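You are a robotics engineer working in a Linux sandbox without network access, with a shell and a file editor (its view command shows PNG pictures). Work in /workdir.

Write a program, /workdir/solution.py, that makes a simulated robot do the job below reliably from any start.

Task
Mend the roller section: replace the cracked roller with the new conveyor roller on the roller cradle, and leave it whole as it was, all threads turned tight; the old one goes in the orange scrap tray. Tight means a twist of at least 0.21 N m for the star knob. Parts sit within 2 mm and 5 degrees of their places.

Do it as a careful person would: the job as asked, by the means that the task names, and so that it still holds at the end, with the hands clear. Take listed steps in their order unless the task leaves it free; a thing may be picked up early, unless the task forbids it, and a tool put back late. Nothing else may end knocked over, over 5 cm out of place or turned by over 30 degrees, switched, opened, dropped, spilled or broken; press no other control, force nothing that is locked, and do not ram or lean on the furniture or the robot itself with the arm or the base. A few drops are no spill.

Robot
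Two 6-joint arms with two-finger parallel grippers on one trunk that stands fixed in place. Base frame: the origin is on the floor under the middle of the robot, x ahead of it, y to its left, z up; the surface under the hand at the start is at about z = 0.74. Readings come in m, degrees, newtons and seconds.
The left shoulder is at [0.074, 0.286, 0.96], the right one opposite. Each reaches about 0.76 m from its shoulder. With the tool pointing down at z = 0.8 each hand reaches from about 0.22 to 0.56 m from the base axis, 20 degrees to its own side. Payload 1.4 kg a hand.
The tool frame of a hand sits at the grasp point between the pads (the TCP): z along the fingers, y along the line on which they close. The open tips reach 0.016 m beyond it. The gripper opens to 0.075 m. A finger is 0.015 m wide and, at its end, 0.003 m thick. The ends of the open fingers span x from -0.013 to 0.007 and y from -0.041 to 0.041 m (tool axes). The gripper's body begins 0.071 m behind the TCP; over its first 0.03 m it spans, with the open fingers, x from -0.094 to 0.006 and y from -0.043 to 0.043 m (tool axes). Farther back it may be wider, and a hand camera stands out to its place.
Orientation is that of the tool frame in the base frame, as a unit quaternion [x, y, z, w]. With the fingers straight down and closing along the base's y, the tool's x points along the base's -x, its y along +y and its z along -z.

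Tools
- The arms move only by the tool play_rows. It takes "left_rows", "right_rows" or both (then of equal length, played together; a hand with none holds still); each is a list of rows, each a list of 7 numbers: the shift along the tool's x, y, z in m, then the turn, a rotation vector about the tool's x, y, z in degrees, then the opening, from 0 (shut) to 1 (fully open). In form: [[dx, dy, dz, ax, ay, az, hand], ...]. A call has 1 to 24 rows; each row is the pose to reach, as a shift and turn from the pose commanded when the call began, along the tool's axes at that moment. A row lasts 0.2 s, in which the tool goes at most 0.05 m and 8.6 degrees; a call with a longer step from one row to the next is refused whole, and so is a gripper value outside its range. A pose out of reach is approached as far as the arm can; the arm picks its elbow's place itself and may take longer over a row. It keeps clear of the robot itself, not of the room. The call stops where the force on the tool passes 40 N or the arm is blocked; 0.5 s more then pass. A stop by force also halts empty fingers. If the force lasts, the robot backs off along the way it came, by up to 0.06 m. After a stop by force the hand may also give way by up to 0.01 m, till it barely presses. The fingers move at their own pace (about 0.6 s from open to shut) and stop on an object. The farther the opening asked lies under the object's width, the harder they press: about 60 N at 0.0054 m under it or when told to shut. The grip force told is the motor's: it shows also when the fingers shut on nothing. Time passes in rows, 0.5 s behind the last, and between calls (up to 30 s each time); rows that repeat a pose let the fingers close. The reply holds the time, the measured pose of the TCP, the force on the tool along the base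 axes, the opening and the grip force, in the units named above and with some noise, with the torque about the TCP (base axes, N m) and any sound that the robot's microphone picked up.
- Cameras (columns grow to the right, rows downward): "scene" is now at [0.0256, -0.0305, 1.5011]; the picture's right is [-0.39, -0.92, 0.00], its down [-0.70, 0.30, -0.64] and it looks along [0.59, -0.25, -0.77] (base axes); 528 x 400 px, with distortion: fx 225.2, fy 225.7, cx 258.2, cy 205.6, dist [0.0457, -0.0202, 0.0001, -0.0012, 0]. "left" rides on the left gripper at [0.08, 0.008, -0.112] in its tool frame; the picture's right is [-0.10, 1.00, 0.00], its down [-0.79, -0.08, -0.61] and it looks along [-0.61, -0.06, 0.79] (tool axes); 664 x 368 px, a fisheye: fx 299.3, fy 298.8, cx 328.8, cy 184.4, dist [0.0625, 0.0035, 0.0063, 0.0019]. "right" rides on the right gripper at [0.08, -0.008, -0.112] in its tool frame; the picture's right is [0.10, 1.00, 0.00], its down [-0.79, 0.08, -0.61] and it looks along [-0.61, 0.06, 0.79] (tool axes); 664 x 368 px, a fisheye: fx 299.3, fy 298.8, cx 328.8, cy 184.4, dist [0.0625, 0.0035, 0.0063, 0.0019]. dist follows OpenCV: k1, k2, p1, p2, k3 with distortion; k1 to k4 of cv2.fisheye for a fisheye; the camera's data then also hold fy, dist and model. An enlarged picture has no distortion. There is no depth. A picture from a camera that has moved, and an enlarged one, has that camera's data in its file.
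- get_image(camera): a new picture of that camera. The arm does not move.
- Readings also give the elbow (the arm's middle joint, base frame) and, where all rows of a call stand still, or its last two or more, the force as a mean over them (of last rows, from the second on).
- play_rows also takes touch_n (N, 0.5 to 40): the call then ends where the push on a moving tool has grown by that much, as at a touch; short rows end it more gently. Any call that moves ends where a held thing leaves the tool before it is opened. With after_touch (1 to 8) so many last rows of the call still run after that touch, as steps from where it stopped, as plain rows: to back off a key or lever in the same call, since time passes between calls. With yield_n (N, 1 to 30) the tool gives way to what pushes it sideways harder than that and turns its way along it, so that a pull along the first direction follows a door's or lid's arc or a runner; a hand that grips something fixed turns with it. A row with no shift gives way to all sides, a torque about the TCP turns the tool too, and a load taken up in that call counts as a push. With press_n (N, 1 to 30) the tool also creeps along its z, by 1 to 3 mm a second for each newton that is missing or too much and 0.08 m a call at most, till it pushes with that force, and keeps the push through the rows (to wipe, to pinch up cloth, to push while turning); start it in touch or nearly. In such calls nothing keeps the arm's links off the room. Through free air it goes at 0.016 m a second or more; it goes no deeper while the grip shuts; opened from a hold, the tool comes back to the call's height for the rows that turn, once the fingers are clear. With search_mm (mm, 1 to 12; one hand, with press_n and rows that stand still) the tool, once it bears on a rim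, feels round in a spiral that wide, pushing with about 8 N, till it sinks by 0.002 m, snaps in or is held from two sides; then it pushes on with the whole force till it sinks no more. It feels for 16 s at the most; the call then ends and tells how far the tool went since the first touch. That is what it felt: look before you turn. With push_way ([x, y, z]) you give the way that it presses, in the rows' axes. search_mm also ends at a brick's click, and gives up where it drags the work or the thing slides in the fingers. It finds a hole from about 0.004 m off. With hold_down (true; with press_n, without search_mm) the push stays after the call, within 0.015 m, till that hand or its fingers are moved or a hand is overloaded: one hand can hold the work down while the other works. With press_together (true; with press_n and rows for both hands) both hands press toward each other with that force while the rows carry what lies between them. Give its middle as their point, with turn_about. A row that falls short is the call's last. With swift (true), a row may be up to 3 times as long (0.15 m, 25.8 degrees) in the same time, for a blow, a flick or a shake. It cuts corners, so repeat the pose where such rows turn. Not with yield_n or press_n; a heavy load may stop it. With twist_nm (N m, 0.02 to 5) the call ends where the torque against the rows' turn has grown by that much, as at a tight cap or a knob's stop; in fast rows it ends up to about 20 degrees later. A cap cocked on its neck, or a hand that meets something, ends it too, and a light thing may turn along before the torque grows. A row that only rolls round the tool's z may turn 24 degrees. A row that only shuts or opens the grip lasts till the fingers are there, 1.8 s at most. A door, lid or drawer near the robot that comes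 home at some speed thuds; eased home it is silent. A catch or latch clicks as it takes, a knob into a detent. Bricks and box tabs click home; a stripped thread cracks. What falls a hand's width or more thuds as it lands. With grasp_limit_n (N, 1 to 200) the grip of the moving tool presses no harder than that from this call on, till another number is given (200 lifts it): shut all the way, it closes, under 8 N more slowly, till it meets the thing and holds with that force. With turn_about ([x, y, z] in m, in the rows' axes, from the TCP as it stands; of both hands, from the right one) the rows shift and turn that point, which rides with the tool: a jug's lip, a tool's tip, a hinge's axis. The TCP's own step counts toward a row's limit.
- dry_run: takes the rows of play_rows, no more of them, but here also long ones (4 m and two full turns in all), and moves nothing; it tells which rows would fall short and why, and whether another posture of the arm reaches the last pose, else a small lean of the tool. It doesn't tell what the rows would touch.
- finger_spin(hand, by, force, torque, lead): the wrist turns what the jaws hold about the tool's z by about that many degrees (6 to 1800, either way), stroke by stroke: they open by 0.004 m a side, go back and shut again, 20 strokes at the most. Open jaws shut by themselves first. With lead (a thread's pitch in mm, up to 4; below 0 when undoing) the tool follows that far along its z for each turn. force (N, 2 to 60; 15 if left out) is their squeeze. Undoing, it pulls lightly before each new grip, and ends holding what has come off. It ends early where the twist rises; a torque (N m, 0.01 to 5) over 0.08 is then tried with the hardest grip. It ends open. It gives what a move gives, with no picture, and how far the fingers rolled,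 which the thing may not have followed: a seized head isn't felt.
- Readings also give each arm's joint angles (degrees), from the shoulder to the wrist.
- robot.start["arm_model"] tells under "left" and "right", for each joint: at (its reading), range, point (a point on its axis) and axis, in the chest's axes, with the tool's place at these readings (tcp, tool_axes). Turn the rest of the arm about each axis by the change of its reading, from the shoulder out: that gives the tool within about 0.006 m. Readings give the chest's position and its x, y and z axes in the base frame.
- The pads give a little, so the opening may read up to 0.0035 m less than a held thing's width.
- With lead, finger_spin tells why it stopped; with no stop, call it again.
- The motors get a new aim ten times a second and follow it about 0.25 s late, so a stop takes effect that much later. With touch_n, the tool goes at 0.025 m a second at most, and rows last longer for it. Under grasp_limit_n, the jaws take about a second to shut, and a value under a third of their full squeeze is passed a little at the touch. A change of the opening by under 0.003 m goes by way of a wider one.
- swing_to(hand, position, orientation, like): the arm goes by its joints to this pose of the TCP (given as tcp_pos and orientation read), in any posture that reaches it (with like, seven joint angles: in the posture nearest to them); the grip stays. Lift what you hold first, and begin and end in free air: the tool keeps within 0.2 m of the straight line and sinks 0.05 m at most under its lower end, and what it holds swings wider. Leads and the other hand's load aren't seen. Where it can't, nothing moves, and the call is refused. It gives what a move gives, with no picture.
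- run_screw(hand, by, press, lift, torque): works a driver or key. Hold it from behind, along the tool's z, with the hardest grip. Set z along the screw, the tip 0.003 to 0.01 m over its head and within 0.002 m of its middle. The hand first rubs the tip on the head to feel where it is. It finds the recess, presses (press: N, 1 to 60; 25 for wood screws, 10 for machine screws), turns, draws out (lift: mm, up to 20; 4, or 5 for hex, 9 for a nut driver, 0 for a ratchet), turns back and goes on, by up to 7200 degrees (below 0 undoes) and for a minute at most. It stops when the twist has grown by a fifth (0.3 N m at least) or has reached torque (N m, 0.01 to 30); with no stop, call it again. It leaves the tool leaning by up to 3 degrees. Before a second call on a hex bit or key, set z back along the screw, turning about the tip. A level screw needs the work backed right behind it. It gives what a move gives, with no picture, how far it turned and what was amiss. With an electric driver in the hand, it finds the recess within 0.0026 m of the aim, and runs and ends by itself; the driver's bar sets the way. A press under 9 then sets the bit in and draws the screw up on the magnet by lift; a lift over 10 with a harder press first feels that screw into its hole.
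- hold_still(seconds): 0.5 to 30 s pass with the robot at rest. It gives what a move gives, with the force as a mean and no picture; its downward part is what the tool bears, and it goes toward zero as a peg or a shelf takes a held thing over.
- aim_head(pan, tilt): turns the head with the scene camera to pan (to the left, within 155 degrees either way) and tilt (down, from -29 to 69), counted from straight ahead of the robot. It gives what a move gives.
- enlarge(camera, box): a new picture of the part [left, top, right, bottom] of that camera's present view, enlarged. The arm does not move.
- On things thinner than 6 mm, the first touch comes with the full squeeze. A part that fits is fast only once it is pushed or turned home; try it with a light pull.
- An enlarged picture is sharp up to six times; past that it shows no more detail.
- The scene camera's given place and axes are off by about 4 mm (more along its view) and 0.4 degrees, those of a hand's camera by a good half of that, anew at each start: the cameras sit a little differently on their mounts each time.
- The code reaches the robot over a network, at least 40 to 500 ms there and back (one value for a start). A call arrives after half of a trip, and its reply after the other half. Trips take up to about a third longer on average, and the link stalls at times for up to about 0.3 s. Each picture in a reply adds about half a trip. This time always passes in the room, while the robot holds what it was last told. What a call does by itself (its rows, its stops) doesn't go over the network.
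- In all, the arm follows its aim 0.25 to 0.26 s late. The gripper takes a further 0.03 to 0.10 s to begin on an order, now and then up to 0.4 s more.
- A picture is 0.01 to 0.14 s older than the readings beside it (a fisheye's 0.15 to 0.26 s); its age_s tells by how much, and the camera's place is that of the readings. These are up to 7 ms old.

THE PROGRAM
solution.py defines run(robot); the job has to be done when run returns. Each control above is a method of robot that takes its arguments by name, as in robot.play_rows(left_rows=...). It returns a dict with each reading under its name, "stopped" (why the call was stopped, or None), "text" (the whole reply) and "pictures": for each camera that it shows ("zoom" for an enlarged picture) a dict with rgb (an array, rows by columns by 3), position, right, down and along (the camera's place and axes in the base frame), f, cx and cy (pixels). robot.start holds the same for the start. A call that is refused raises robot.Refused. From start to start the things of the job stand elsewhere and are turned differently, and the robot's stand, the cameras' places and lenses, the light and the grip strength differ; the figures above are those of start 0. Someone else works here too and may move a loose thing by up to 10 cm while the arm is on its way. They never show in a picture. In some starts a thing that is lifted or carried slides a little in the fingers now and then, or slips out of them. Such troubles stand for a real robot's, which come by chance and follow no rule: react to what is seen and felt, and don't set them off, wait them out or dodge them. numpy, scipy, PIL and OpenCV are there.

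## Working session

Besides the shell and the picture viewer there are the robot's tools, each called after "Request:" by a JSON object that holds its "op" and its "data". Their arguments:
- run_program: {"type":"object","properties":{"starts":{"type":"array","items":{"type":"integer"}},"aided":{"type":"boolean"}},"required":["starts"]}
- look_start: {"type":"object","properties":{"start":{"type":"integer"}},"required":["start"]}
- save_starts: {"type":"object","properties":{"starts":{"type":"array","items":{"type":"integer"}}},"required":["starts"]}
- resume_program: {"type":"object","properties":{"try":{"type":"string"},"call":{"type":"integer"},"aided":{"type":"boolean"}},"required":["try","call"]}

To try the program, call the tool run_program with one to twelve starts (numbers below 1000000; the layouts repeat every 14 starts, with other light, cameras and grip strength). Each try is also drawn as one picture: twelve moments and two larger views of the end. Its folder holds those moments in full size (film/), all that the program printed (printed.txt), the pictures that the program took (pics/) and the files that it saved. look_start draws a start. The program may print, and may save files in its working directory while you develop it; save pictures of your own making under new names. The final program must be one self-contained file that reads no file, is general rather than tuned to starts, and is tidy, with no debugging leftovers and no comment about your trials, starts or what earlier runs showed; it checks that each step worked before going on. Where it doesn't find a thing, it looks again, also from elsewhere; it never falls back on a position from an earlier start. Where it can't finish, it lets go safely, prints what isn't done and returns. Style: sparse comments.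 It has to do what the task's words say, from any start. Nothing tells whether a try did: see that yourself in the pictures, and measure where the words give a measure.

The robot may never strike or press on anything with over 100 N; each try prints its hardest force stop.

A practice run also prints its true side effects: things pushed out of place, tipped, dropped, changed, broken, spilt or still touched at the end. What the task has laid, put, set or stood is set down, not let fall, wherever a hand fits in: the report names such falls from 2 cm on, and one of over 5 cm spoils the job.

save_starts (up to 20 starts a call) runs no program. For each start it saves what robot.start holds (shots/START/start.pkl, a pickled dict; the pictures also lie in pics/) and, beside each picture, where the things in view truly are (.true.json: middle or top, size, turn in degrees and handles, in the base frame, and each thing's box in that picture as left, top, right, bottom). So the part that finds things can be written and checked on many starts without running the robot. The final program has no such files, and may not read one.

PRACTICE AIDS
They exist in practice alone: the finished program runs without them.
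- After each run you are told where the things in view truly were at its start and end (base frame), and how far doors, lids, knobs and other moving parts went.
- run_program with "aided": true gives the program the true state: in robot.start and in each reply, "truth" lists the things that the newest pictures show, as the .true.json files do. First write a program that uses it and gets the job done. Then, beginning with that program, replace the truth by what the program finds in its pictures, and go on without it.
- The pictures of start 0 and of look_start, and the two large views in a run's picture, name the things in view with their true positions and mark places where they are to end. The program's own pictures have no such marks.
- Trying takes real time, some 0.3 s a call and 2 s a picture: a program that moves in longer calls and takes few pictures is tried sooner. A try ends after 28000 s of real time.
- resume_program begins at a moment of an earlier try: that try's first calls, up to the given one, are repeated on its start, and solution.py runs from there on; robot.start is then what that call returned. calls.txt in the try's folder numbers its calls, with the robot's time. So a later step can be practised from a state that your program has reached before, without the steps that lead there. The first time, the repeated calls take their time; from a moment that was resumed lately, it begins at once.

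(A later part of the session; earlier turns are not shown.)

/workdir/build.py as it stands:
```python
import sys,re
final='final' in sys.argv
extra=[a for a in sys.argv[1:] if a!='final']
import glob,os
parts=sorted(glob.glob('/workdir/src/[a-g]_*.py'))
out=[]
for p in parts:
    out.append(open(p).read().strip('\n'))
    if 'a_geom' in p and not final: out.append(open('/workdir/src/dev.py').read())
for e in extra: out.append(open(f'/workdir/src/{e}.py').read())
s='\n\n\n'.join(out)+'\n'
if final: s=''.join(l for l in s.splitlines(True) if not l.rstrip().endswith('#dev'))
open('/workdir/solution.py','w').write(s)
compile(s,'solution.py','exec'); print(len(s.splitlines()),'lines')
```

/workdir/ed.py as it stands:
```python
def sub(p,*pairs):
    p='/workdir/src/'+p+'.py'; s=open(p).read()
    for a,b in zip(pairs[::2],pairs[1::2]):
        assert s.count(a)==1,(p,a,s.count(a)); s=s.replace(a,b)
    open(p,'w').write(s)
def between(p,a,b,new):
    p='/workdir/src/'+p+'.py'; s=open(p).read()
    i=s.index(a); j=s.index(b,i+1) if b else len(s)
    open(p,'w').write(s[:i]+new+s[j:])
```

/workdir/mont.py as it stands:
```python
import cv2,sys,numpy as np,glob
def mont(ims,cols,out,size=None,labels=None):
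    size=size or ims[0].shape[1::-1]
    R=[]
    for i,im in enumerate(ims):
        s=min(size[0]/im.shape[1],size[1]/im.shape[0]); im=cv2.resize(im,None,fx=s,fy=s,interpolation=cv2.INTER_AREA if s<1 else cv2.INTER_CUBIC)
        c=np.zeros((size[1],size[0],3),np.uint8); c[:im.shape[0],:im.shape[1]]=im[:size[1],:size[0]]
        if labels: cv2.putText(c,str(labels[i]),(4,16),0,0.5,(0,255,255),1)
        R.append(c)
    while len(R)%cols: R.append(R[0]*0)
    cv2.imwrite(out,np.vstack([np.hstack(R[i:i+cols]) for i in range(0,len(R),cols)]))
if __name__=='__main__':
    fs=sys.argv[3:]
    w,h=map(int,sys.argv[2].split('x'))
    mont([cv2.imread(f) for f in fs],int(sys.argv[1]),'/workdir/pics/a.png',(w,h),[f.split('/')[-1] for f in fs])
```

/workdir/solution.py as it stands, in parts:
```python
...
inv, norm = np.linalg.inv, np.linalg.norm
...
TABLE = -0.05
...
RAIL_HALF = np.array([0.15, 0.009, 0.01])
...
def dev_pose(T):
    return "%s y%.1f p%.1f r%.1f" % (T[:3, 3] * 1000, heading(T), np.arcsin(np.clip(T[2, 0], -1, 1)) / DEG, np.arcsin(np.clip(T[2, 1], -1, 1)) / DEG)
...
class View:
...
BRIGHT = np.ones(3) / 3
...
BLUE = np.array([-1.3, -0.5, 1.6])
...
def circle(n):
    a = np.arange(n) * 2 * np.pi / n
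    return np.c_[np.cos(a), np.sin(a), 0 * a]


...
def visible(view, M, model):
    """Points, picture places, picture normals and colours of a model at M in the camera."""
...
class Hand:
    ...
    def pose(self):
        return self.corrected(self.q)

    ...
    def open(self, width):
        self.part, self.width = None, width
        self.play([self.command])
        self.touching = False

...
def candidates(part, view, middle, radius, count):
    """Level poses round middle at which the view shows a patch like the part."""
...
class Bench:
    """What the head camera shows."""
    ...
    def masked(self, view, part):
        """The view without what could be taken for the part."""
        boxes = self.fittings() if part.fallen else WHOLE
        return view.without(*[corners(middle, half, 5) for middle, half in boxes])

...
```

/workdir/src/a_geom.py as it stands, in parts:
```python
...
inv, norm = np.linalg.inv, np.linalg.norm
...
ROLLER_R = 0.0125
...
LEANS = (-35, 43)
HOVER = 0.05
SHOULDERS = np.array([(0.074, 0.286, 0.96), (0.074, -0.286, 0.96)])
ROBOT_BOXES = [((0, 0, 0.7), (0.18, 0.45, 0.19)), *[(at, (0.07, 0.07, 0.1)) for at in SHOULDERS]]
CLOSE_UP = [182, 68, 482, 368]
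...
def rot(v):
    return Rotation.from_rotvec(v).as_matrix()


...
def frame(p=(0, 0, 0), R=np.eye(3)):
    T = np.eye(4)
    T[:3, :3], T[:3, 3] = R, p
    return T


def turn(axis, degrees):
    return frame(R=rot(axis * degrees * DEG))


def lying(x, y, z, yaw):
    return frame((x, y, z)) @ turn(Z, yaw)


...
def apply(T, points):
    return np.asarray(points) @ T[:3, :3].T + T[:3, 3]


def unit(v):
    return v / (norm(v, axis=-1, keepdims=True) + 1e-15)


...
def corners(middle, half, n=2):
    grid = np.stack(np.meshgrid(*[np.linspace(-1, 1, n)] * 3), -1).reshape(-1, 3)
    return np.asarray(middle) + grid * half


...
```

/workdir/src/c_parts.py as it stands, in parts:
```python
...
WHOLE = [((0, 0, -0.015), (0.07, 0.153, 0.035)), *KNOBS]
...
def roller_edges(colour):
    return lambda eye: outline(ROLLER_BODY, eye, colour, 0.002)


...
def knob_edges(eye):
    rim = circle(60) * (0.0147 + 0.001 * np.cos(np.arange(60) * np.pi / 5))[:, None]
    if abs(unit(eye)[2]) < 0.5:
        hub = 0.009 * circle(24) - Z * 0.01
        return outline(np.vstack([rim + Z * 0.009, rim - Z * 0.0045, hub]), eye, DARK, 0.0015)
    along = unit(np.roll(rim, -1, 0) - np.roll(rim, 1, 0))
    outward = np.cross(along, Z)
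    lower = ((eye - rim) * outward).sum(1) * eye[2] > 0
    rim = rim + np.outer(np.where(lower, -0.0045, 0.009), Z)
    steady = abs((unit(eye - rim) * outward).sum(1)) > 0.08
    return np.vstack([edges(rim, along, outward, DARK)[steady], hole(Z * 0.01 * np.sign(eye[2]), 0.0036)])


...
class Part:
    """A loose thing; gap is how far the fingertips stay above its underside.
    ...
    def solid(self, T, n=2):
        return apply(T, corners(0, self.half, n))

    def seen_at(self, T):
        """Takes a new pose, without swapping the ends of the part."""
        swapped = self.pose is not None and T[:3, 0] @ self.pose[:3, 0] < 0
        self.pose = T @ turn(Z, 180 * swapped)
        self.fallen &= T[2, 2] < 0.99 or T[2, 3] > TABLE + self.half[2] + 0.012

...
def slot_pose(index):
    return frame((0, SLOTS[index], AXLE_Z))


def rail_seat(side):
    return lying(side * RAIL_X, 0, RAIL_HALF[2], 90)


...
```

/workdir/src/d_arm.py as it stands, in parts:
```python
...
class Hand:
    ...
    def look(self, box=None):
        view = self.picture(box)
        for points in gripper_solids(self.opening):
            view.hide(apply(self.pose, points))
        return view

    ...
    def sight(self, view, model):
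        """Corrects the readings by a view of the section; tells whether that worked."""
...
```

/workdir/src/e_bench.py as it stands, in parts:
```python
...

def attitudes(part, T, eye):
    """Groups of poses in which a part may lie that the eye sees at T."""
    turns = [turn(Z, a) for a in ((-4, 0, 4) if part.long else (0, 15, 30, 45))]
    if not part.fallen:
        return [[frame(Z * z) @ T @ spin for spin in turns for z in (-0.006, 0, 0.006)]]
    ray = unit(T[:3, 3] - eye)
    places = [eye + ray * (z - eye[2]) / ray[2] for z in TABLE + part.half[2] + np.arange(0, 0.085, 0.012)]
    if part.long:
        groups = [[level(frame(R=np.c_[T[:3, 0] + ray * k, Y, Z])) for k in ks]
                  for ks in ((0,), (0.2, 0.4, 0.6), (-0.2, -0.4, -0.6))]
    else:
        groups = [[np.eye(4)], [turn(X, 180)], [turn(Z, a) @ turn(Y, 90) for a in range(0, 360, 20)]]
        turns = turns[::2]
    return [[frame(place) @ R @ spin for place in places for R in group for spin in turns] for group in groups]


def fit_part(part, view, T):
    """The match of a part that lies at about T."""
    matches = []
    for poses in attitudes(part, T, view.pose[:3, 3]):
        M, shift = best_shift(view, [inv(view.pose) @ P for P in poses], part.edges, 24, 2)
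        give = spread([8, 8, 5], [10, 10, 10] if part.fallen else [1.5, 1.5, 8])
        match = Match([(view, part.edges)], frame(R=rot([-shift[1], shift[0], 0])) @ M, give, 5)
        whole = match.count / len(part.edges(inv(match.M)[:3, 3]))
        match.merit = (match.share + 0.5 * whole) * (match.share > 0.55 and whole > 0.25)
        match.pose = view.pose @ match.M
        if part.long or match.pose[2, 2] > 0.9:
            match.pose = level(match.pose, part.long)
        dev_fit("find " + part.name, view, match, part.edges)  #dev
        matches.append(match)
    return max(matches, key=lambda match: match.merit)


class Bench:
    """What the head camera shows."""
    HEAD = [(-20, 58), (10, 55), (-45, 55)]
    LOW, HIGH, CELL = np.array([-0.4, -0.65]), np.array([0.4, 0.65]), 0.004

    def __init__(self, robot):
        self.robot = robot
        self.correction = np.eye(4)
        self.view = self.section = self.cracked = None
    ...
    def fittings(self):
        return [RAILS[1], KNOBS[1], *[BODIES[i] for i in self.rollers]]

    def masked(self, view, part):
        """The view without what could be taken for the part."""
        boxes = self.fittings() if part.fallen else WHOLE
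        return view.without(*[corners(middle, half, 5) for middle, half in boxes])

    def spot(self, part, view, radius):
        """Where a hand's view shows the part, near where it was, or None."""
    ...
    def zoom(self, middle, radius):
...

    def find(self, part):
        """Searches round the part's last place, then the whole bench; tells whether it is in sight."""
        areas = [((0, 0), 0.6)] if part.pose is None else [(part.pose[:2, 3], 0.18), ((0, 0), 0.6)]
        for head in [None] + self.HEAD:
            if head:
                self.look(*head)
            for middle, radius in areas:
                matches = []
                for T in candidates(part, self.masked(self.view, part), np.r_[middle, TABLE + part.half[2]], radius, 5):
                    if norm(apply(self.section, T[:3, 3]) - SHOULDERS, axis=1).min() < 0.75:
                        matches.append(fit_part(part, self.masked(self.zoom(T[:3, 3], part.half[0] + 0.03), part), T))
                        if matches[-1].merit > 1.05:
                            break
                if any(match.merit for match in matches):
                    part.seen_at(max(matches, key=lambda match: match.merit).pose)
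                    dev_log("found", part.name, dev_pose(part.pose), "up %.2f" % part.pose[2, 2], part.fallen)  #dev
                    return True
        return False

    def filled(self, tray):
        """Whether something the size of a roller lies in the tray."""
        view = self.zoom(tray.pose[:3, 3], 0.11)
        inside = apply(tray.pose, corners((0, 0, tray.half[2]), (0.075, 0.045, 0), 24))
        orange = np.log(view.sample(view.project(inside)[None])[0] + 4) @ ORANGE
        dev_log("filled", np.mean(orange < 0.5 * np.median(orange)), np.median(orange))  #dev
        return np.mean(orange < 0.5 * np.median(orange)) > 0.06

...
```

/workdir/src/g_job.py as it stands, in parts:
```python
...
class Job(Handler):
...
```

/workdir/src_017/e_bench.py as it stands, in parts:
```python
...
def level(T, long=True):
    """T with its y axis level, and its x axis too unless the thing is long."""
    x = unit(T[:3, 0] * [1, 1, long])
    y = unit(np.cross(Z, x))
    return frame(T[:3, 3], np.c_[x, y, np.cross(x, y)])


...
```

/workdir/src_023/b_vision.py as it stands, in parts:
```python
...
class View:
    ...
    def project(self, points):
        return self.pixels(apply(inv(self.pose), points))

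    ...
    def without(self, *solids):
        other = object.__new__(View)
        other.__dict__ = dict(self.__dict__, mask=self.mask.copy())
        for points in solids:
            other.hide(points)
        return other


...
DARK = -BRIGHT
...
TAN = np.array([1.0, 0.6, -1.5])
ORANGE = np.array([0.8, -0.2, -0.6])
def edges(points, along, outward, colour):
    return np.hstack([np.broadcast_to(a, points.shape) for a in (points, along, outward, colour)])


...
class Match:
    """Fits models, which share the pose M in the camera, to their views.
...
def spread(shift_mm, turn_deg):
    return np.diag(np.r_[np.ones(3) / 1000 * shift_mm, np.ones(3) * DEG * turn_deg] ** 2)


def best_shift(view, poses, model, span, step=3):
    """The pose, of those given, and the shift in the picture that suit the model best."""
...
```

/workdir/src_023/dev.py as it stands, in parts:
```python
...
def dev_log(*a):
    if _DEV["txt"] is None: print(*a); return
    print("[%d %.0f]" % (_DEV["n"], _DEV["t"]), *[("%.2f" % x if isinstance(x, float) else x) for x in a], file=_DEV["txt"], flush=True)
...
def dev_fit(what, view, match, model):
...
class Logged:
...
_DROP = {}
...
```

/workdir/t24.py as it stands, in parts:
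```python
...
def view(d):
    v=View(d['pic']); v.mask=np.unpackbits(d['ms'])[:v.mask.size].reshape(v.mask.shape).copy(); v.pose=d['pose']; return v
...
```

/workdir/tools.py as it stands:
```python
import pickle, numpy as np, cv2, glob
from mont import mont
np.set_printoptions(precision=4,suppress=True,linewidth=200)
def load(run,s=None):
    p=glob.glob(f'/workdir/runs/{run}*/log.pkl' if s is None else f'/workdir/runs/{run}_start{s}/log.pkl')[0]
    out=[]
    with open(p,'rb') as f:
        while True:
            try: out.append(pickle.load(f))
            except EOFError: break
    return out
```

```bash
cd /workdir; python3 - <<'E'
from ed import *
sub('c_parts','np.sign(eye[2]), 0.0036)','np.sign(eye[2]), 0.004)')
E
python3 build.py; cat > t28.py <<'E'
from t24 import *
roller = (0.06, ROLLER_R, ROLLER_R)
P={p.name:p for p in(Part("cracked roller", roller, roller_edges(TAN), TAN),Part("star knob", (0.016, 0.0155, 0.01), knob_edges, DARK),Part("scrap tray", (0.085, 0.055, 0.0175), tray_edges, ORANGE))}
rng=np.random.default_rng(0)
for d in F:
    if d['name'] not in P or d['cam']=='zoom': continue
    p=P[d['name']]; T=lying(*d['true'],d['t']['yaw']+90*(d['name']!='guide rail'))
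    if norm((d['pose']@d['M'])[:3,3]-d['true'])>.03: continue
    p.pose=frame(np.r_[rng.normal(0,.005,2),0])@T
    v=view(d); m=fit_part(p,v,p.pose)
    if m.merit==0: print(d['name'],d['cam'],d.get('run'),d.get('s'),d['n'],d['true']*1000,m.share,m.count, v.project(T[:3,3]))
E
python3 t28.py; grep -h LANDED runs/023_start*/log.txt | head -40
```

```text
1684 lines
cracked roller left 020 14 162 [ -1.0 309.0 -34.0] 0.1276595744680851 12 [324.1 119.6]
cracked roller left 020 15 160 [  3.0 316.0 -34.0] 0.21176470588235294 18 [341.1 128.1]
cracked roller left 020 16 173 [-16.0 309.0 -34.0] 0.3058823529411765 26 [327.6 112.3]
cracked roller left 020 17 173 [ -3.0 309.0 -34.0] 0.4473684210526316 34 [319.7 123.9]
cracked roller left 020 18 167 [  0.0 310.0 -34.0] 0.2876712328767123 21 [325.9 129.5]
cracked roller left 020 19 160 [ -3.0 318.0 -34.0] 0.16666666666666666 12 [342.5 118.9]
cracked roller left 020 21 171 [ -3.0 311.0 -34.0] 0.14457831325301204 12 [326.7  99.7]
cracked roller left 020 22 155 [ -3.0 310.0 -34.0] 0.12987012987012986 10 [321.0 123.2]
cracked roller left 020 23 178 [ -1.0 314.0 -34.0] 0.12345679012345678 10 [322.2 121.1]
cracked roller left 020 24 168 [ -1.0 310.0 -34.0] 0.06493506493506493 5 [329.1 117.7]
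cracked roller left 020 27 182 [  0.0 309.0 -34.0] 0.21794871794871795 17 [324.7 123.1]
cracked roller left 021 31 239 [-120.0  217.0  -38.0] 0.5151515151515151 17 [337.5 114.8]
scrap tray left 021 34 189 [  0.0 310.0 -32.5] 0.45 36 [322.5 105.5]
[110 202] LANDED star knob [-108.4    3.3  -39.7] yaw 48.00 tilt 0
[136 243] LANDED guide rail [-61.4   4.3  10.3] yaw -90.00 tilt 0
[188 322] LANDED cracked roller [-107.4  -21.7   -0.7] yaw -96.00 tilt 31
[99 176] LANDED star knob [-175.9   -8.8  -37.6] yaw 132.00 tilt 180
[127 214] LANDED guide rail [-60.9  -4.8  12.4] yaw -90.00 tilt 0
[179 285] LANDED cracked roller [-17.9 -22.8  -7.6] yaw -52.00 tilt 49
[100 176] LANDED star knob [-133.3    7.4  -41.5] yaw 50.00 tilt 0
[123 209] LANDED guide rail [-63.3   9.4  13.5] yaw -98.00 tilt 5
[109 215] LANDED star knob [-204.1   -8.1  -46.0] yaw 130.00 tilt 180
[136 261] LANDED guide rail [-51.1  -1.1   4.0] yaw -90.00 tilt 0
[187 345] LANDED cracked roller [  6.9 -16.1 -40.0] yaw -51.00 tilt 68
[101 208] LANDED star knob [-196.6   -1.7  -39.6] yaw 42.00 tilt 0
[129 253] LANDED guide rail [-156.6    1.3  -39.6] yaw -92.00 tilt 0
[152 297] LANDED cracked roller [-13.6 -46.7  -9.6] yaw -113.00 tilt 56
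[103 178] LANDED star knob [-131.1   -8.5  -35.8] yaw 51.00 tilt 0
[127 213] LANDED guide rail [-60.1  -5.5  14.2] yaw -90.00 tilt 0
[102 180] LANDED star knob [-99.2 -11.3 -38.7] yaw -163.00 tilt 180
[102 180] LANDED star knob [-231.4   41.9  -27.7] yaw -24.00 tilt 90
[126 215] LANDED guide rail [-65.4  -1.1  16.3] yaw -90.00 tilt 0
[178 288] LANDED cracked roller [ -6.4 -33.1 -10.7] yaw -72.00 tilt 32
[98 195] LANDED star knob [-199.1  -19.1  -38.5] yaw 161.00 tilt 180
[126 240] LANDED guide rail [-59.1  -3.1  11.5] yaw -90.00 tilt 0
[183 326] LANDED cracked roller [-16.1 -37.1  -7.5] yaw -150.00 tilt 65
[98 195] LANDED star knob [-129.0   -1.9  -41.7] yaw 52.00 tilt 0
[127 240] LANDED guide rail [-62.0  -1.9   8.3] yaw -90.00 tilt 0
[100 192] LANDED star knob [-131.2   -4.2  -35.4] yaw 48.00 tilt 0
[129 237] LANDED guide rail [-61.2  -0.2  14.6] yaw -90.00 tilt 0
[179 318] LANDED cracked roller [ -3.2 -12.2 -10.4] yaw -40.00 tilt 82
[103 180] LANDED star knob [-109.9   10.3  -45.2] yaw 48.00 tilt 0
[129 217] LANDED guide rail [-62.9   8.3   4.8] yaw -90.00 tilt 0
[179 287] LANDED cracked roller [-101.9  -10.7   -5.2] yaw -96.00 tilt 33
```

```bash
cd /workdir; cat > t29.py <<'E'
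import sys,re,glob,time
from tools import load
from mont import mont
import pickle,numpy as np,solution as S
from solution import *
S.dev_fit=lambda *a:None; S.dev_log=lambda *a:None
roller = (0.06, ROLLER_R, ROLLER_R)
def parts(): return {p.name:p for p in(Part("cracked roller", roller, roller_edges(TAN), TAN),Part("star knob", (0.016, 0.0155, 0.01), knob_edges, DARK),Part("guide rail", RAIL_HALF, rail_edges, BRIGHT, 0.005))}
ims=[];lab=[]
for s in range(1,13):
    L=load('023',s); pics={p['number']:(p,o.get('truth')) for k,kw,o in L if k not in('note','start') for p in o['pictures'].values()}
    sec=[o for k,kw,o in L if k=='note' and kw=='fit' and o[1]=='section'][-1]
    corr=inv(View(pics[sec[2]][0]).given@sec[5])
    for l in open(f'runs/023_start{s}/log.txt'):
        m=re.match(r'\[(\d+) \d+\] LANDED (\w+ \w+) (\[.*\]) yaw (\S+) tilt (\d+)',l)
        if not m or m[2] not in sys.argv[1]: continue
        n=int(m[1]); p=parts()[m[2]]; p.fallen=True
        b=Bench(None); b.rollers={i:BLUE for i in range(6) if i!=2 or p.name!='cracked roller'}
        v,z=View(pics[n-1][0]),View(pics[n][0])
        for w in(v,z): w.pose=corr@w.given
        true=np.array(m[3][1:-1].split(),float)/1000
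        t0=time.time()
        cs=candidates(p,b.masked(v,p),np.r_[-.1,0,TABLE+p.half[2]],0.18,5)
        ms=[fit_part(p,b.masked(z,p),T) for T in cs]
        best=max(ms,key=lambda m:m.merit) if ms else None
        im=cv2.resize(pics[n][0]['rgb'][:,:,::-1],None,fx=2,fy=2,interpolation=cv2.INTER_CUBIC)
        if best:
            print(s,m[2],true*1000,'yaw',m[4],'tilt',m[5],'->',S.dev_pose(best.pose),'up %.2f'%best.pose[2,2],'share %.2f merit %.2f'%(best.share,best.merit),'others',[round(float(x.merit),2) for x in ms],'%.1fs'%(time.time()-t0))
            for q in visible(b.masked(z,p),best.M,p.edges)[1]: cv2.circle(im,tuple(int(x) for x in np.rint((q+.5)*2-.5)),2,(0,255,0) if best.merit else (0,0,255),-1)
        else: print(s,m[2],'no candidates')
        c=np.clip((z.project(true)*2).astype(int),200,np.array(im.shape[1::-1])-200) if p.name!='guide rail' else None
        ims.append(im[c[1]-200:c[1]+200,c[0]-200:c[0]+200] if c is not None else im); lab.append('s%d'%s)
mont(ims,4,'pics/a.png',(400,400),lab)
E
python3 t29.py "cracked roller"
```

```text
1 cracked roller [-107.4  -21.7   -0.7] yaw -96.00 tilt 31 -> [-109.3  -24.0    9.3] y179.2 p-7.2 r0.0 up 0.99 share 0.77 merit 1.16 others [1.16] 3.7s
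2 cracked roller [-13.6 -46.7  -9.6] yaw -113.00 tilt 56 -> [ -1.7 -53.5 -34.2] y15.3 p-17.1 r0.0 up 0.96 share 0.73 merit 1.00 others [1.0] 2.9s
5 cracked roller [ -6.4 -33.1 -10.7] yaw -72.00 tilt 32 -> [ 11.0 -32.5 -31.9] y26.7 p-22.5 r0.0 up 0.92 share 0.89 merit 1.31 others [1.31, 1.2, 1.23] 7.9s
6 cracked roller [-16.1 -37.1  -7.5] yaw -150.00 tilt 65 -> [  1.9 -40.2 -27.7] y163.5 p21.9 r0.0 up 0.93 share 0.66 merit 0.98 others [0.98] 2.8s
8 cracked roller [ -3.2 -12.2 -10.4] yaw -40.00 tilt 82 -> [ -5.8 -10.2 -18.6] y160.1 p15.0 r0.0 up 0.97 share 0.76 merit 1.08 others [1.08] 2.8s
9 cracked roller [-101.9  -10.7   -5.2] yaw -96.00 tilt 33 -> [-95.8 -19.8  -2.2] y1.9 p13.8 r0.0 up 0.97 share 0.72 merit 1.08 others [1.08] 2.8s
10 cracked roller [-17.9 -22.8  -7.6] yaw -52.00 tilt 49 -> [  0.9 -18.4 -27.4] y23.1 p-21.3 r0.0 up 0.93 share 0.64 merit 0.91 others [0.91] 2.6s
12 cracked roller [  6.9 -16.1 -40.0] yaw -51.00 tilt 68 -> [-148.4  100.4  -28.3] y89.5 p1.4 r0.0 up 1.00 share 0.90 merit 1.35 others [1.23, 1.29, 0.98, 1.35] 9.2s
```

View /workdir/pics/a.png

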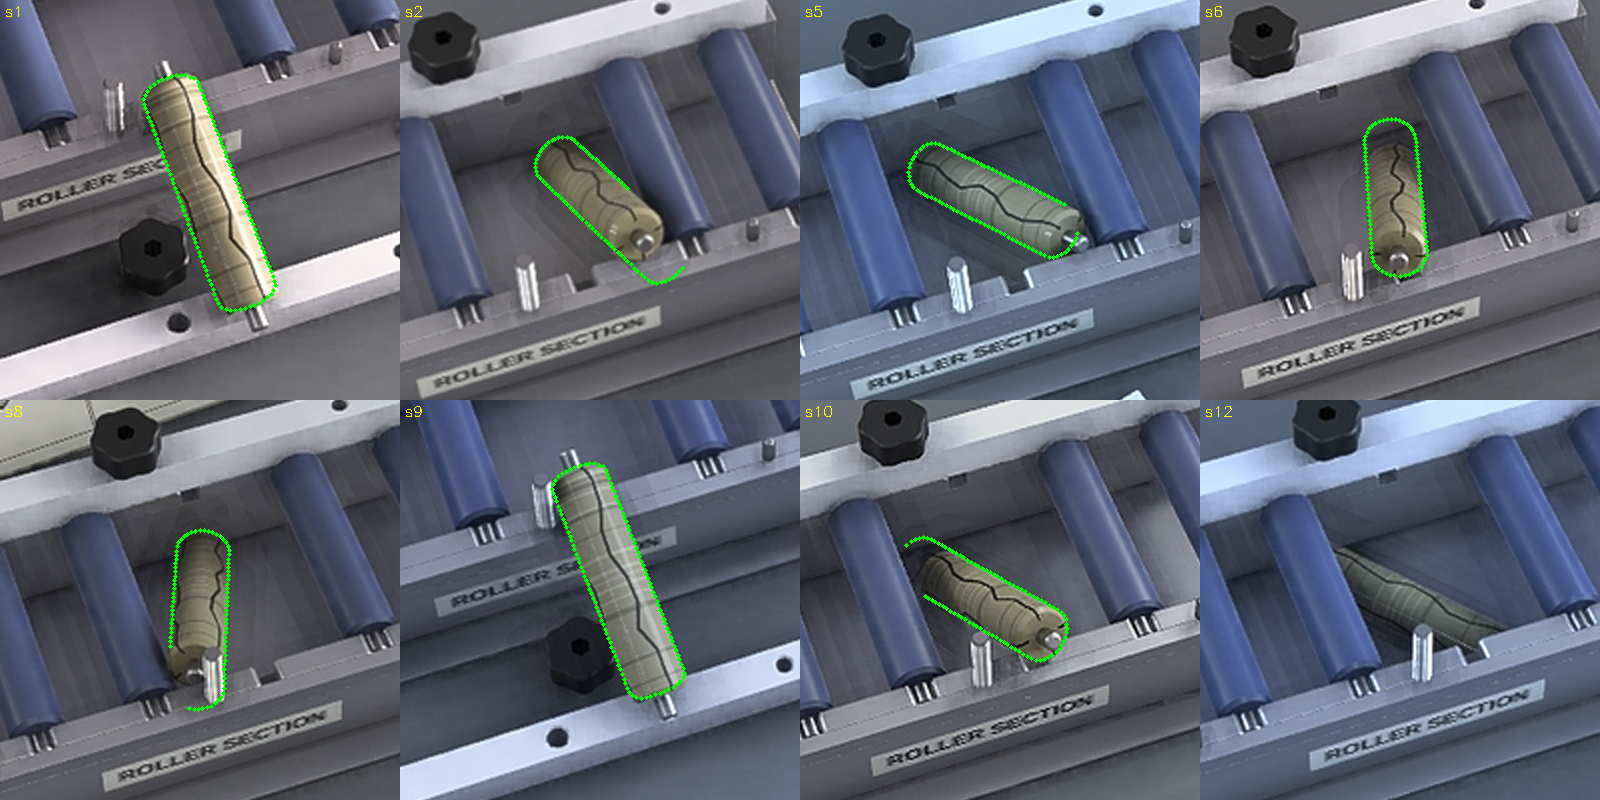

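```bash
cd /workdir; python3 - <<'E'
from ed import *
sub('e_bench','''        boxes = self.fittings() if part.fallen else WHOLE
        return view.without(*[corners(middle, half, 5) for middle, half in boxes])
''','''        boxes = self.fittings() if part.fallen else WHOLE
        return view.without(*[corners(middle, half, 5) for middle, half in boxes],
                            *[other.solid(other.pose, 5) for other in self.parts if other is not part])
''')
E
python3 build.py; python3 t29.py "star knob"; cp pics/a.png pics/b.png;  python3 t29.py "guide rail"
```

```text
1685 lines
1 star knob [-108.4    3.3  -39.7] yaw 48.00 tilt 0 -> [-105.9   -0.6  -37.5] y-10.4 p7.6 r1.2 up -0.99 share 0.90 merit 1.35 others [1.35, 0.0] 5.5s
2 star knob [-196.6   -1.7  -39.6] yaw 42.00 tilt 0 -> [-192.9   -0.5  -39.1] y41.2 p-0.0 r0.0 up 1.00 share 0.98 merit 1.47 others [1.47] 3.0s
3 star knob [-131.1   -8.5  -35.8] yaw 51.00 tilt 0 -> [-141.1    1.7  -17.7] y-6.7 p0.0 r-0.0 up 1.00 share 0.99 merit 1.48 others [1.48] 3.5s
4 star knob [-99.2 -11.3 -38.7] yaw -163.00 tilt 180 -> [-114.4  -12.7  -25.9] y13.6 p-0.2 r-0.1 up -1.00 share 0.86 merit 1.29 others [1.29] 3.9s
5 star knob [-231.4   41.9  -27.7] yaw -24.00 tilt 90 -> [-223.7   44.5  -39.8] y49.0 p-89.3 r-0.2 up 0.01 share 0.79 merit 1.03 others [1.03] 2.2s
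6 star knob [-199.1  -19.1  -38.5] yaw 161.00 tilt 180 -> [-200.3  -15.8  -37.8] y-19.9 p-0.0 r0.1 up -1.00 share 0.98 merit 1.47 others [1.47] 4.0s
7 star knob [-129.0   -1.9  -41.7] yaw 52.00 tilt 0 -> [-127.0    0.0  -37.2] y-7.2 p-0.3 r1.4 up -1.00 share 0.86 merit 1.30 others [1.3] 4.5s
8 star knob [-131.2   -4.2  -35.4] yaw 48.00 tilt 0 -> [-134.6   -2.1  -29.9] y-10.0 p0.0 r-0.0 up 1.00 share 0.95 merit 1.44 others [1.44] 4.8s
9 star knob [-109.9   10.3  -45.2] yaw 48.00 tilt 0 -> [-109.4    2.4  -30.0] y-10.7 p7.3 r-0.1 up -0.99 share 0.88 merit 1.31 others [1.31, 0.86, 0.0, 0.0, 0.91] 23.9s
10 star knob [-175.9   -8.8  -37.6] yaw 132.00 tilt 180 -> [-179.3   -1.8  -28.5] y11.4 p0.3 r0.2 up -1.00 share 1.00 merit 1.50 others [1.5] 4.2s
11 star knob [-133.3    7.4  -41.5] yaw 50.00 tilt 0 -> [-129.5   -1.8  -39.5] y-9.4 p-0.0 r-0.0 up 1.00 share 0.97 merit 1.45 others [1.45] 4.4s
12 star knob [-204.1   -8.1  -46.0] yaw 130.00 tilt 180 -> [-213.2   -5.9  -37.7] y-48.5 p-0.7 r-0.7 up -1.00 share 0.92 merit 1.39 others [1.39] 4.1s
1 guide rail [-61.4   4.3  10.3] yaw -90.00 tilt 0 -> [ -28.3 -100.5  -27.7] y94.7 p1.0 r0.0 up 1.00 share 0.18 merit 0.00 others [0.0, 0.0] 16.5s
2 guide rail [-156.6    1.3  -39.6] yaw -92.00 tilt 0 -> [-151.9    1.7  -40.3] y87.7 p0.2 r0.0 up 1.00 share 0.99 merit 1.48 others [1.48] 11.8s
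3 guide rail [-60.1  -5.5  14.2] yaw -90.00 tilt 0 -> [ -36.6 -151.0  -27.9] y91.1 p1.8 r0.0 up 1.00 share 0.39 merit 0.00 others [0.0, 0.0] 12.4s
5 guide rail [-65.4  -1.1  16.3] yaw -90.00 tilt 0 -> [-24.6 -99.6 -28.7] y93.4 p-3.0 r0.0 up 1.00 share 0.16 merit 0.00 others [0.0, 0.0, 0.0] 19.7s
6 guide rail [-59.1  -3.1  11.5] yaw -90.00 tilt 0 -> [-70.4 -70.3  26.9] y89.7 p-0.4 r0.0 up 1.00 share 0.60 merit 0.81 others [0.81, 0.0, 0.0] 21.4s
7 guide rail [-62.0  -1.9   8.3] yaw -90.00 tilt 0 -> [ -2.6 120.7  58.1] y42.5 p1.2 r0.0 up 1.00 share 0.11 merit 0.00 others [0.0, 0.0] 14.6s
8 guide rail [-61.2  -0.2  14.6] yaw -90.00 tilt 0 -> [ 53.2 -93.4  -1.3] y155.1 p-1.3 r0.0 up 1.00 share 0.19 merit 0.00 others [0.0, 0.0] 11.5s
9 guide rail [-62.9   8.3   4.8] yaw -90.00 tilt 0 -> [ -60.5 -153.1   11.8] y90.0 p-0.2 r0.0 up 1.00 share 0.45 merit 0.00 others [0.0, 0.0] 13.8s
10 guide rail [-60.9  -4.8  12.4] yaw -90.00 tilt 0 -> [-178.7 -150.5   24.9] y31.9 p-0.5 r0.0 up 1.00 share 0.05 merit 0.00 others [0.0] 9.0s
11 guide rail [-63.3   9.4  13.5] yaw -98.00 tilt 5 -> [-70.7 -23.1 -51.9] y98.8 p15.4 r0.0 up 0.96 share 0.57 merit 0.86 others [0.86, 0.0] 15.2s
12 guide rail [-51.1  -1.1   4.0] yaw -90.00 tilt 0 -> [ -44.4 -143.7  -15.1] y91.5 p2.2 r0.0 up 1.00 share 0.48 merit 0.00 others [0.0, 0.0] 15.3s
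```

View /workdir/pics/b.png

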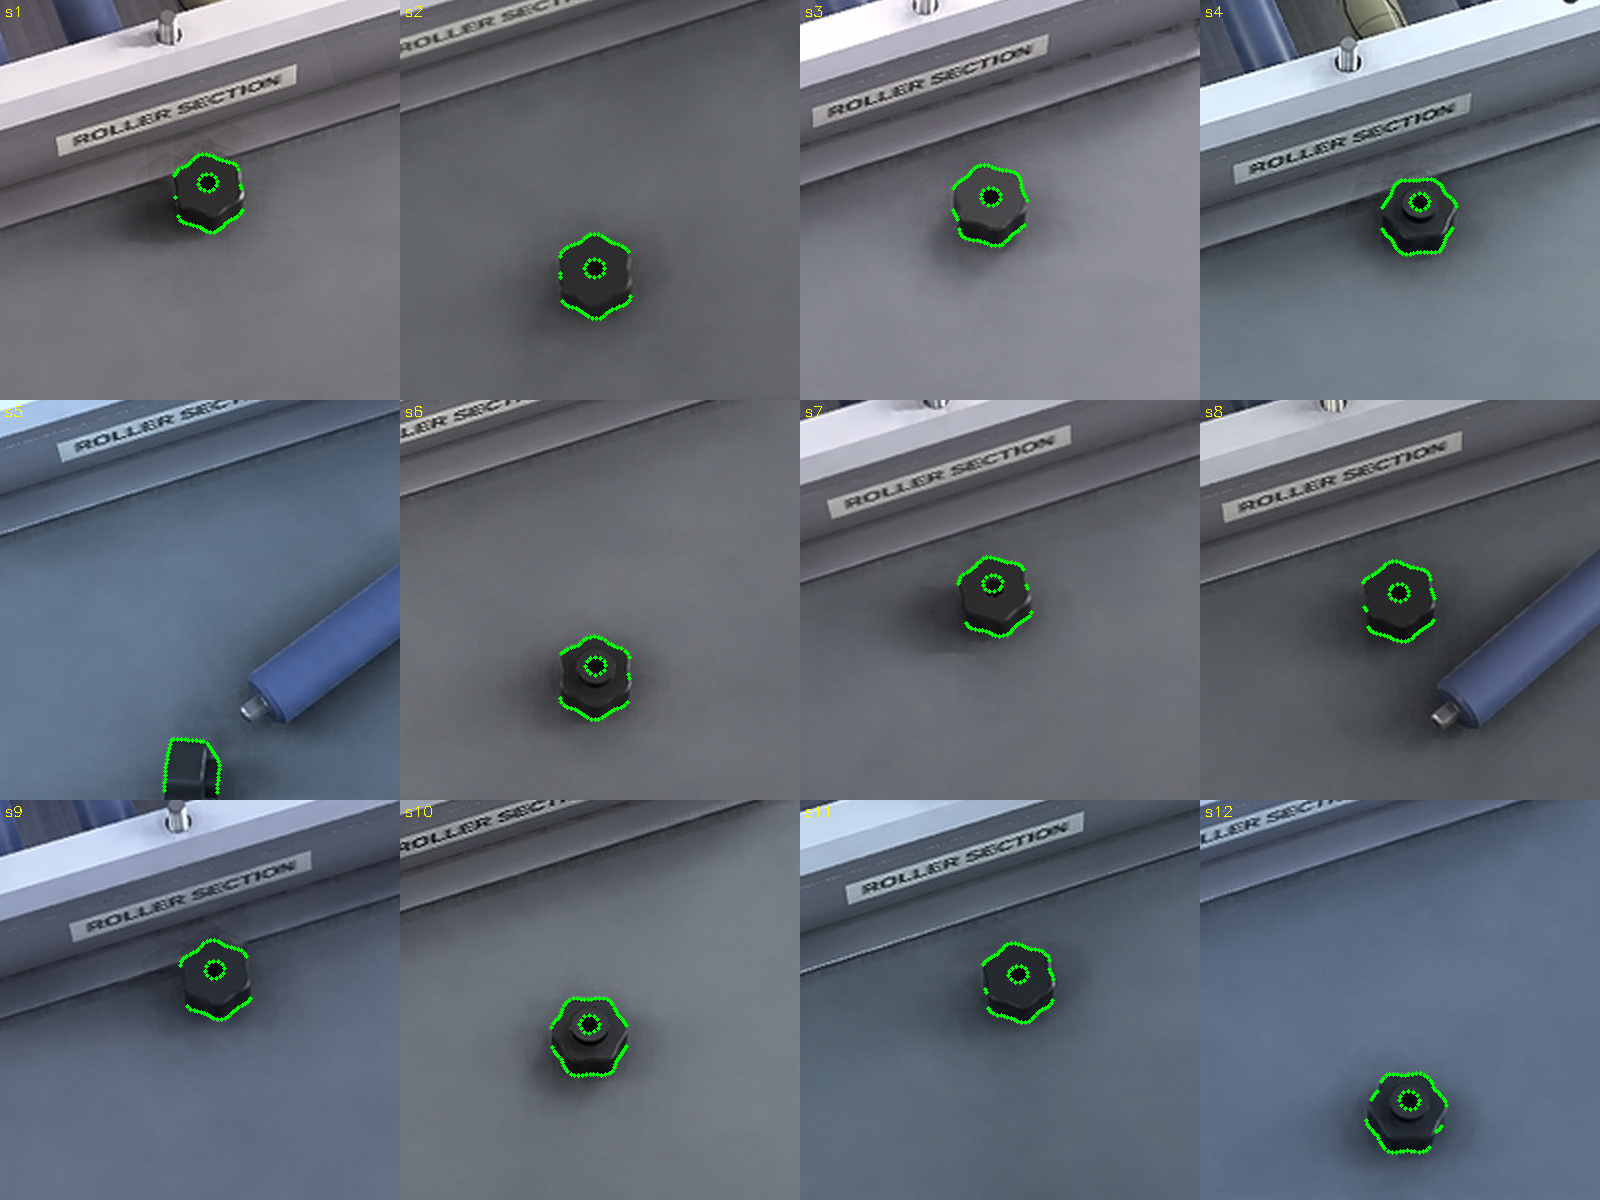

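```bash
cd /workdir; python3 - <<'E'
from ed import *
between('e_bench','def attitudes','class Bench','''def attitudes(part, T, eye):
    """Groups of poses in which a part may lie that the eye sees at T."""
    spins = [turn(Z, a) for a in ((-4, 0, 4) if part.long else (0, 15, 30, 45))]
    if not part.fallen:
        return [[frame(Z * z) @ T @ spin for spin in spins for z in (-0.006, 0, 0.006)]]
    ray = unit(T[:3, 3] - eye)
    places = [eye + ray * (z - eye[2]) / ray[2] for z in TABLE + part.half[2] + np.arange(0, 0.085, 0.012)]
    if part.long:
        groups = [[level(frame(R=np.c_[T[:3, 0] + ray * k, Y, Z])) @ spin for k in ks for spin in spins]
                  for ks in ((0,), (0.2, 0.4, 0.6), (-0.2, -0.4, -0.6))]
    else:
        groups = [spins, [turn(X, 180) @ spin for spin in spins],
                  [turn(Z, a) @ turn(Y, 90) for a in range(0, 360, 20)]]
    return [[frame(place) @ R for place in places for R in group] for group in groups]


def fit_part(part, view, T):
    """The match of a part that lies at about T."""
    matches = []
    tilt = 1.5 if not part.fallen else 10 if part.long else 3
    for poses in attitudes(part, T, view.pose[:3, 3]):
        M, shift = best_shift(view, [inv(view.pose) @ P for P in poses], part.edges, 24, 2)
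        match = Match([(view, part.edges)], frame(R=rot([-shift[1], shift[0], 0])) @ M,
                      spread([8, 8, 5], [tilt, tilt, 8]), 5)
        whole = match.count / len(part.edges(inv(match.M)[:3, 3]))
        match.merit = (match.share + 0.5 * whole) * (match.share > 0.55 and whole > 0.25)
        match.pose = view.pose @ match.M
        if part.long or match.pose[2, 2] > 0.9:
            match.pose = level(match.pose, part.long)
        dev_fit("find " + part.name, view, match, part.edges)  #dev
        matches.append(match)
    return max(matches, key=lambda match: match.merit)


''')
E
grep -n "class Bench" src/e_bench.py; sed -n 1,30p ed.py
python3 - <<'E'
s=open('/workdir/t29.py').read()
s=s.replace("ms=[fit_part","cs=[{'guide rail':rail_seat(-1),'star knob':frame((-.06,0,.03))}.get(p.name,slot_pose(2))]+cs[:1]\n        ms=[fit_part")
open('/workdir/t29.py','w').write(s)
E
python3 build.py; python3 t29.py "star knob" | cut -c1-200 & python3 t29.py "guide rail" > /tmp/r.txt; wait; cat /tmp/r.txt
```

```text
50:class Bench:
def sub(p,*pairs):
    p='/workdir/src/'+p+'.py'; s=open(p).read()
    for a,b in zip(pairs[::2],pairs[1::2]):
        assert s.count(a)==1,(p,a,s.count(a)); s=s.replace(a,b)
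    open(p,'w').write(s)
def between(p,a,b,new):
    p='/workdir/src/'+p+'.py'; s=open(p).read()
    i=s.index(a); j=s.index(b,i+1) if b else len(s)
    open(p,'w').write(s[:i]+new+s[j:])
1686 lines
1 star knob [-108.4    3.3  -39.7] yaw 48.00 tilt 0 -> [-106.9   -0.4  -39.3] y47.1 p-0.0 r0.0 up 1.00 share 0.93 merit 1.40 others [0.0, 1.4] 4.4s
2 star knob [-196.6   -1.7  -39.6] yaw 42.00 tilt 0 -> [-192.9   -0.6  -39.1] y42.3 p-0.0 r0.0 up 1.00 share 0.98 merit 1.47 others [0.0, 1.47] 4.7s
3 star knob [-131.1   -8.5  -35.8] yaw 51.00 tilt 0 -> [-135.8   -0.7  -28.3] y50.5 p0.0 r0.0 up 1.00 share 1.00 merit 1.50 others [0.0, 1.5] 4.2s
4 star knob [-99.2 -11.3 -38.7] yaw -163.00 tilt 180 -> [-114.6  -12.6  -25.5] y12.5 p0.0 r0.2 up -1.00 share 0.81 merit 1.22 others [0.0, 1.22] 4.0s
5 star knob [-231.4   41.9  -27.7] yaw -24.00 tilt 90 -> [-223.9   44.0  -39.8] y-135.9 p-89.3 r0.2 up -0.01 share 0.70 merit 0.91 others [0.0, 0.91] 3.4s
6 star knob [-199.1  -19.1  -38.5] yaw 161.00 tilt 180 -> [-200.2  -15.8  -37.9] y-20.3 p0.1 r0.2 up -1.00 share 0.97 merit 1.45 others [0.0, 1.45] 4.2s
7 star knob [-129.0   -1.9  -41.7] yaw 52.00 tilt 0 -> [-128.3    0.3  -39.2] y51.6 p-0.0 r0.0 up 1.00 share 1.00 merit 1.50 others [0.0, 1.5] 3.7s
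8 star knob [-131.2   -4.2  -35.4] yaw 48.00 tilt 0 -> [-134.4   -2.2  -30.2] y48.1 p-0.0 r0.0 up 1.00 share 0.95 merit 1.43 others [0.0, 1.43] 4.3s
9 star knob [-109.9   10.3  -45.2] yaw 48.00 tilt 0 -> [-105.0    1.5  -42.3] y47.5 p-0.0 r0.0 up 1.00 share 0.93 merit 1.40 others [0.0, 1.4] 4.3s
10 star knob [-175.9   -8.8  -37.6] yaw 132.00 tilt 180 -> [-179.3   -1.8  -28.5] y-47.8 p0.2 r-0.1 up -1.00 share 1.00 merit 1.50 others [0.0, 1.5] 4.6s
11 star knob [-133.3    7.4  -41.5] yaw 50.00 tilt 0 -> [-129.5   -1.8  -39.5] y49.3 p-0.0 r0.0 up 1.00 share 0.98 merit 1.48 others [0.0, 1.48] 4.5s
12 star knob [-204.1   -8.1  -46.0] yaw 130.00 tilt 180 -> [-213.2   -5.9  -37.8] y-47.8 p-0.3 r-0.5 up -1.00 share 0.94 merit 1.41 others [0.0, 1.41] 3.5s
1 guide rail [-61.4   4.3  10.3] yaw -90.00 tilt 0 -> [-59.5   0.3   9.0] y90.0 p-0.4 r0.0 up 1.00 share 0.92 merit 1.25 others [1.25, 0.0] 15.5s
2 guide rail [-156.6    1.3  -39.6] yaw -92.00 tilt 0 -> [-151.9    1.7  -40.4] y87.7 p0.2 r0.0 up 1.00 share 0.99 merit 1.48 others [0.91, 1.48] 15.8s
3 guide rail [-60.1  -5.5  14.2] yaw -90.00 tilt 0 -> [-58.4  -0.0   7.4] y89.3 p-1.2 r0.0 up 1.00 share 0.92 merit 1.23 others [1.23, 0.0] 13.7s
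5 guide rail [-65.4  -1.1  16.3] yaw -90.00 tilt 0 -> [-59.2  -0.1   9.1] y89.6 p-0.4 r0.0 up 1.00 share 0.91 merit 1.25 others [1.25, 0.0] 14.4s
6 guide rail [-59.1  -3.1  11.5] yaw -90.00 tilt 0 -> [-59.2  -0.0   9.2] y89.8 p-0.3 r0.0 up 1.00 share 0.92 merit 1.25 others [1.25, 0.81] 14.3s
7 guide rail [-62.0  -1.9   8.3] yaw -90.00 tilt 0 -> [-61.0  -0.3  10.6] y90.3 p0.7 r0.0 up 1.00 share 0.93 merit 1.27 others [1.27, 0.0] 13.2s
8 guide rail [-61.2  -0.2  14.6] yaw -90.00 tilt 0 -> [-59.7  -0.1   9.7] y90.1 p0.0 r0.0 up 1.00 share 0.92 merit 1.25 others [1.25, 0.0] 11.0s
9 guide rail [-62.9   8.3   4.8] yaw -90.00 tilt 0 -> [-59.8   0.0   9.7] y90.2 p-0.1 r0.0 up 1.00 share 0.91 merit 1.26 others [1.26, 0.0] 13.2s
10 guide rail [-60.9  -4.8  12.4] yaw -90.00 tilt 0 -> [-59.4   0.1   8.9] y89.8 p-0.4 r0.0 up 1.00 share 0.91 merit 1.24 others [1.24, 0.0] 13.4s
11 guide rail [-63.3   9.4  13.5] yaw -98.00 tilt 5 -> [-70.7 -24.1 -52.1] y99.1 p16.0 r0.0 up 0.96 share 0.58 merit 0.86 others [0.0, 0.86] 12.9s
12 guide rail [-51.1  -1.1   4.0] yaw -90.00 tilt 0 -> [-59.2   0.1   8.4] y89.8 p-0.6 r0.0 up 1.00 share 0.93 merit 1.24 others [1.24, 0.0] 13.0s
```

```bash
cd /workdir; python3 - <<'E'
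from ed import *
sub('e_bench','''    spins = [turn(Z, a) for a in ((-4, 0, 4) if part.long else (0, 15, 30, 45))]
''','''    spins = [turn(Z, a) for a in ((-8, -4, 0, 4, 8) if part.long else (0, 15, 30, 45))]
''')
between('e_bench','    def find(self, part):','    def filled','''    def find(self, part):
        """Searches round the part's last place, then the whole bench; tells whether it is in sight."""
        areas = [((0, 0), 0.6)] if part.pose is None else [(part.pose[:2, 3], 0.18), ((0, 0), 0.6)]
        for head in [None] + self.HEAD:
            if head:
                self.look(*head)
            for middle, radius in areas:
                found = candidates(part, self.masked(self.view, part), np.r_[middle, TABLE + part.half[2]], radius, 5)
                guesses = [(part.home, GOOD_FIT)] * (part.fallen and part.home is not None)
                guesses += [(T, 0) for T in found if norm(apply(self.section, T[:3, 3]) - SHOULDERS, axis=1).min() < 0.75]
                best, most = None, 0
                for T, least in guesses:
                    match = fit_part(part, self.masked(self.zoom(T[:3, 3], part.half[0] + 0.03), part), T)
                    if match.merit > max(least, most):
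                        best, most = match.pose, match.merit
                    if most > GOOD_FIT:
                        break
                if most:
                    part.seen_at(best)
                    dev_log("found", part.name, dev_pose(part.pose), "up %.2f" % part.pose[2, 2], part.fallen, most)  #dev
                    return True
        return False

''')
sub('a_geom','HOVER = 0.05\n','HOVER = 0.05\nGOOD_FIT = 1.05\n')
E
cat > src/x9.py <<'E'
def run(robot):
    robot = Logged(robot)
    rng = np.random.default_rng(int(robot.start["pictures"]["scene"]["rgb"].sum()))
    def one(a): return a + (rng.uniform(0, 0.012) if rng.random() < 0.55 else rng.uniform(0.012, 0.1))
    for n, a in (("star knob", 0.014), ("guide rail", 0.026), ("cracked roller", 0.045)):
        _DROP[n] = [one(a)]
    Job(robot).run()
E
python3 build.py x9;  python3 t29.py "guide rail" | grep -E "^(11|2) "
```

```text
1701 lines
2 guide rail [-156.6    1.3  -39.6] yaw -92.00 tilt 0 -> [-151.9    1.7  -40.4] y87.7 p0.2 r0.0 up 1.00 share 0.99 merit 1.48 others [0.91, 1.48] 22.5s
11 guide rail [-63.3   9.4  13.5] yaw -98.00 tilt 5 -> [-64.5   2.9  22.7] y82.1 p2.9 r0.0 up 1.00 share 0.87 merit 1.14 others [1.14, 0.86] 22.2s
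```

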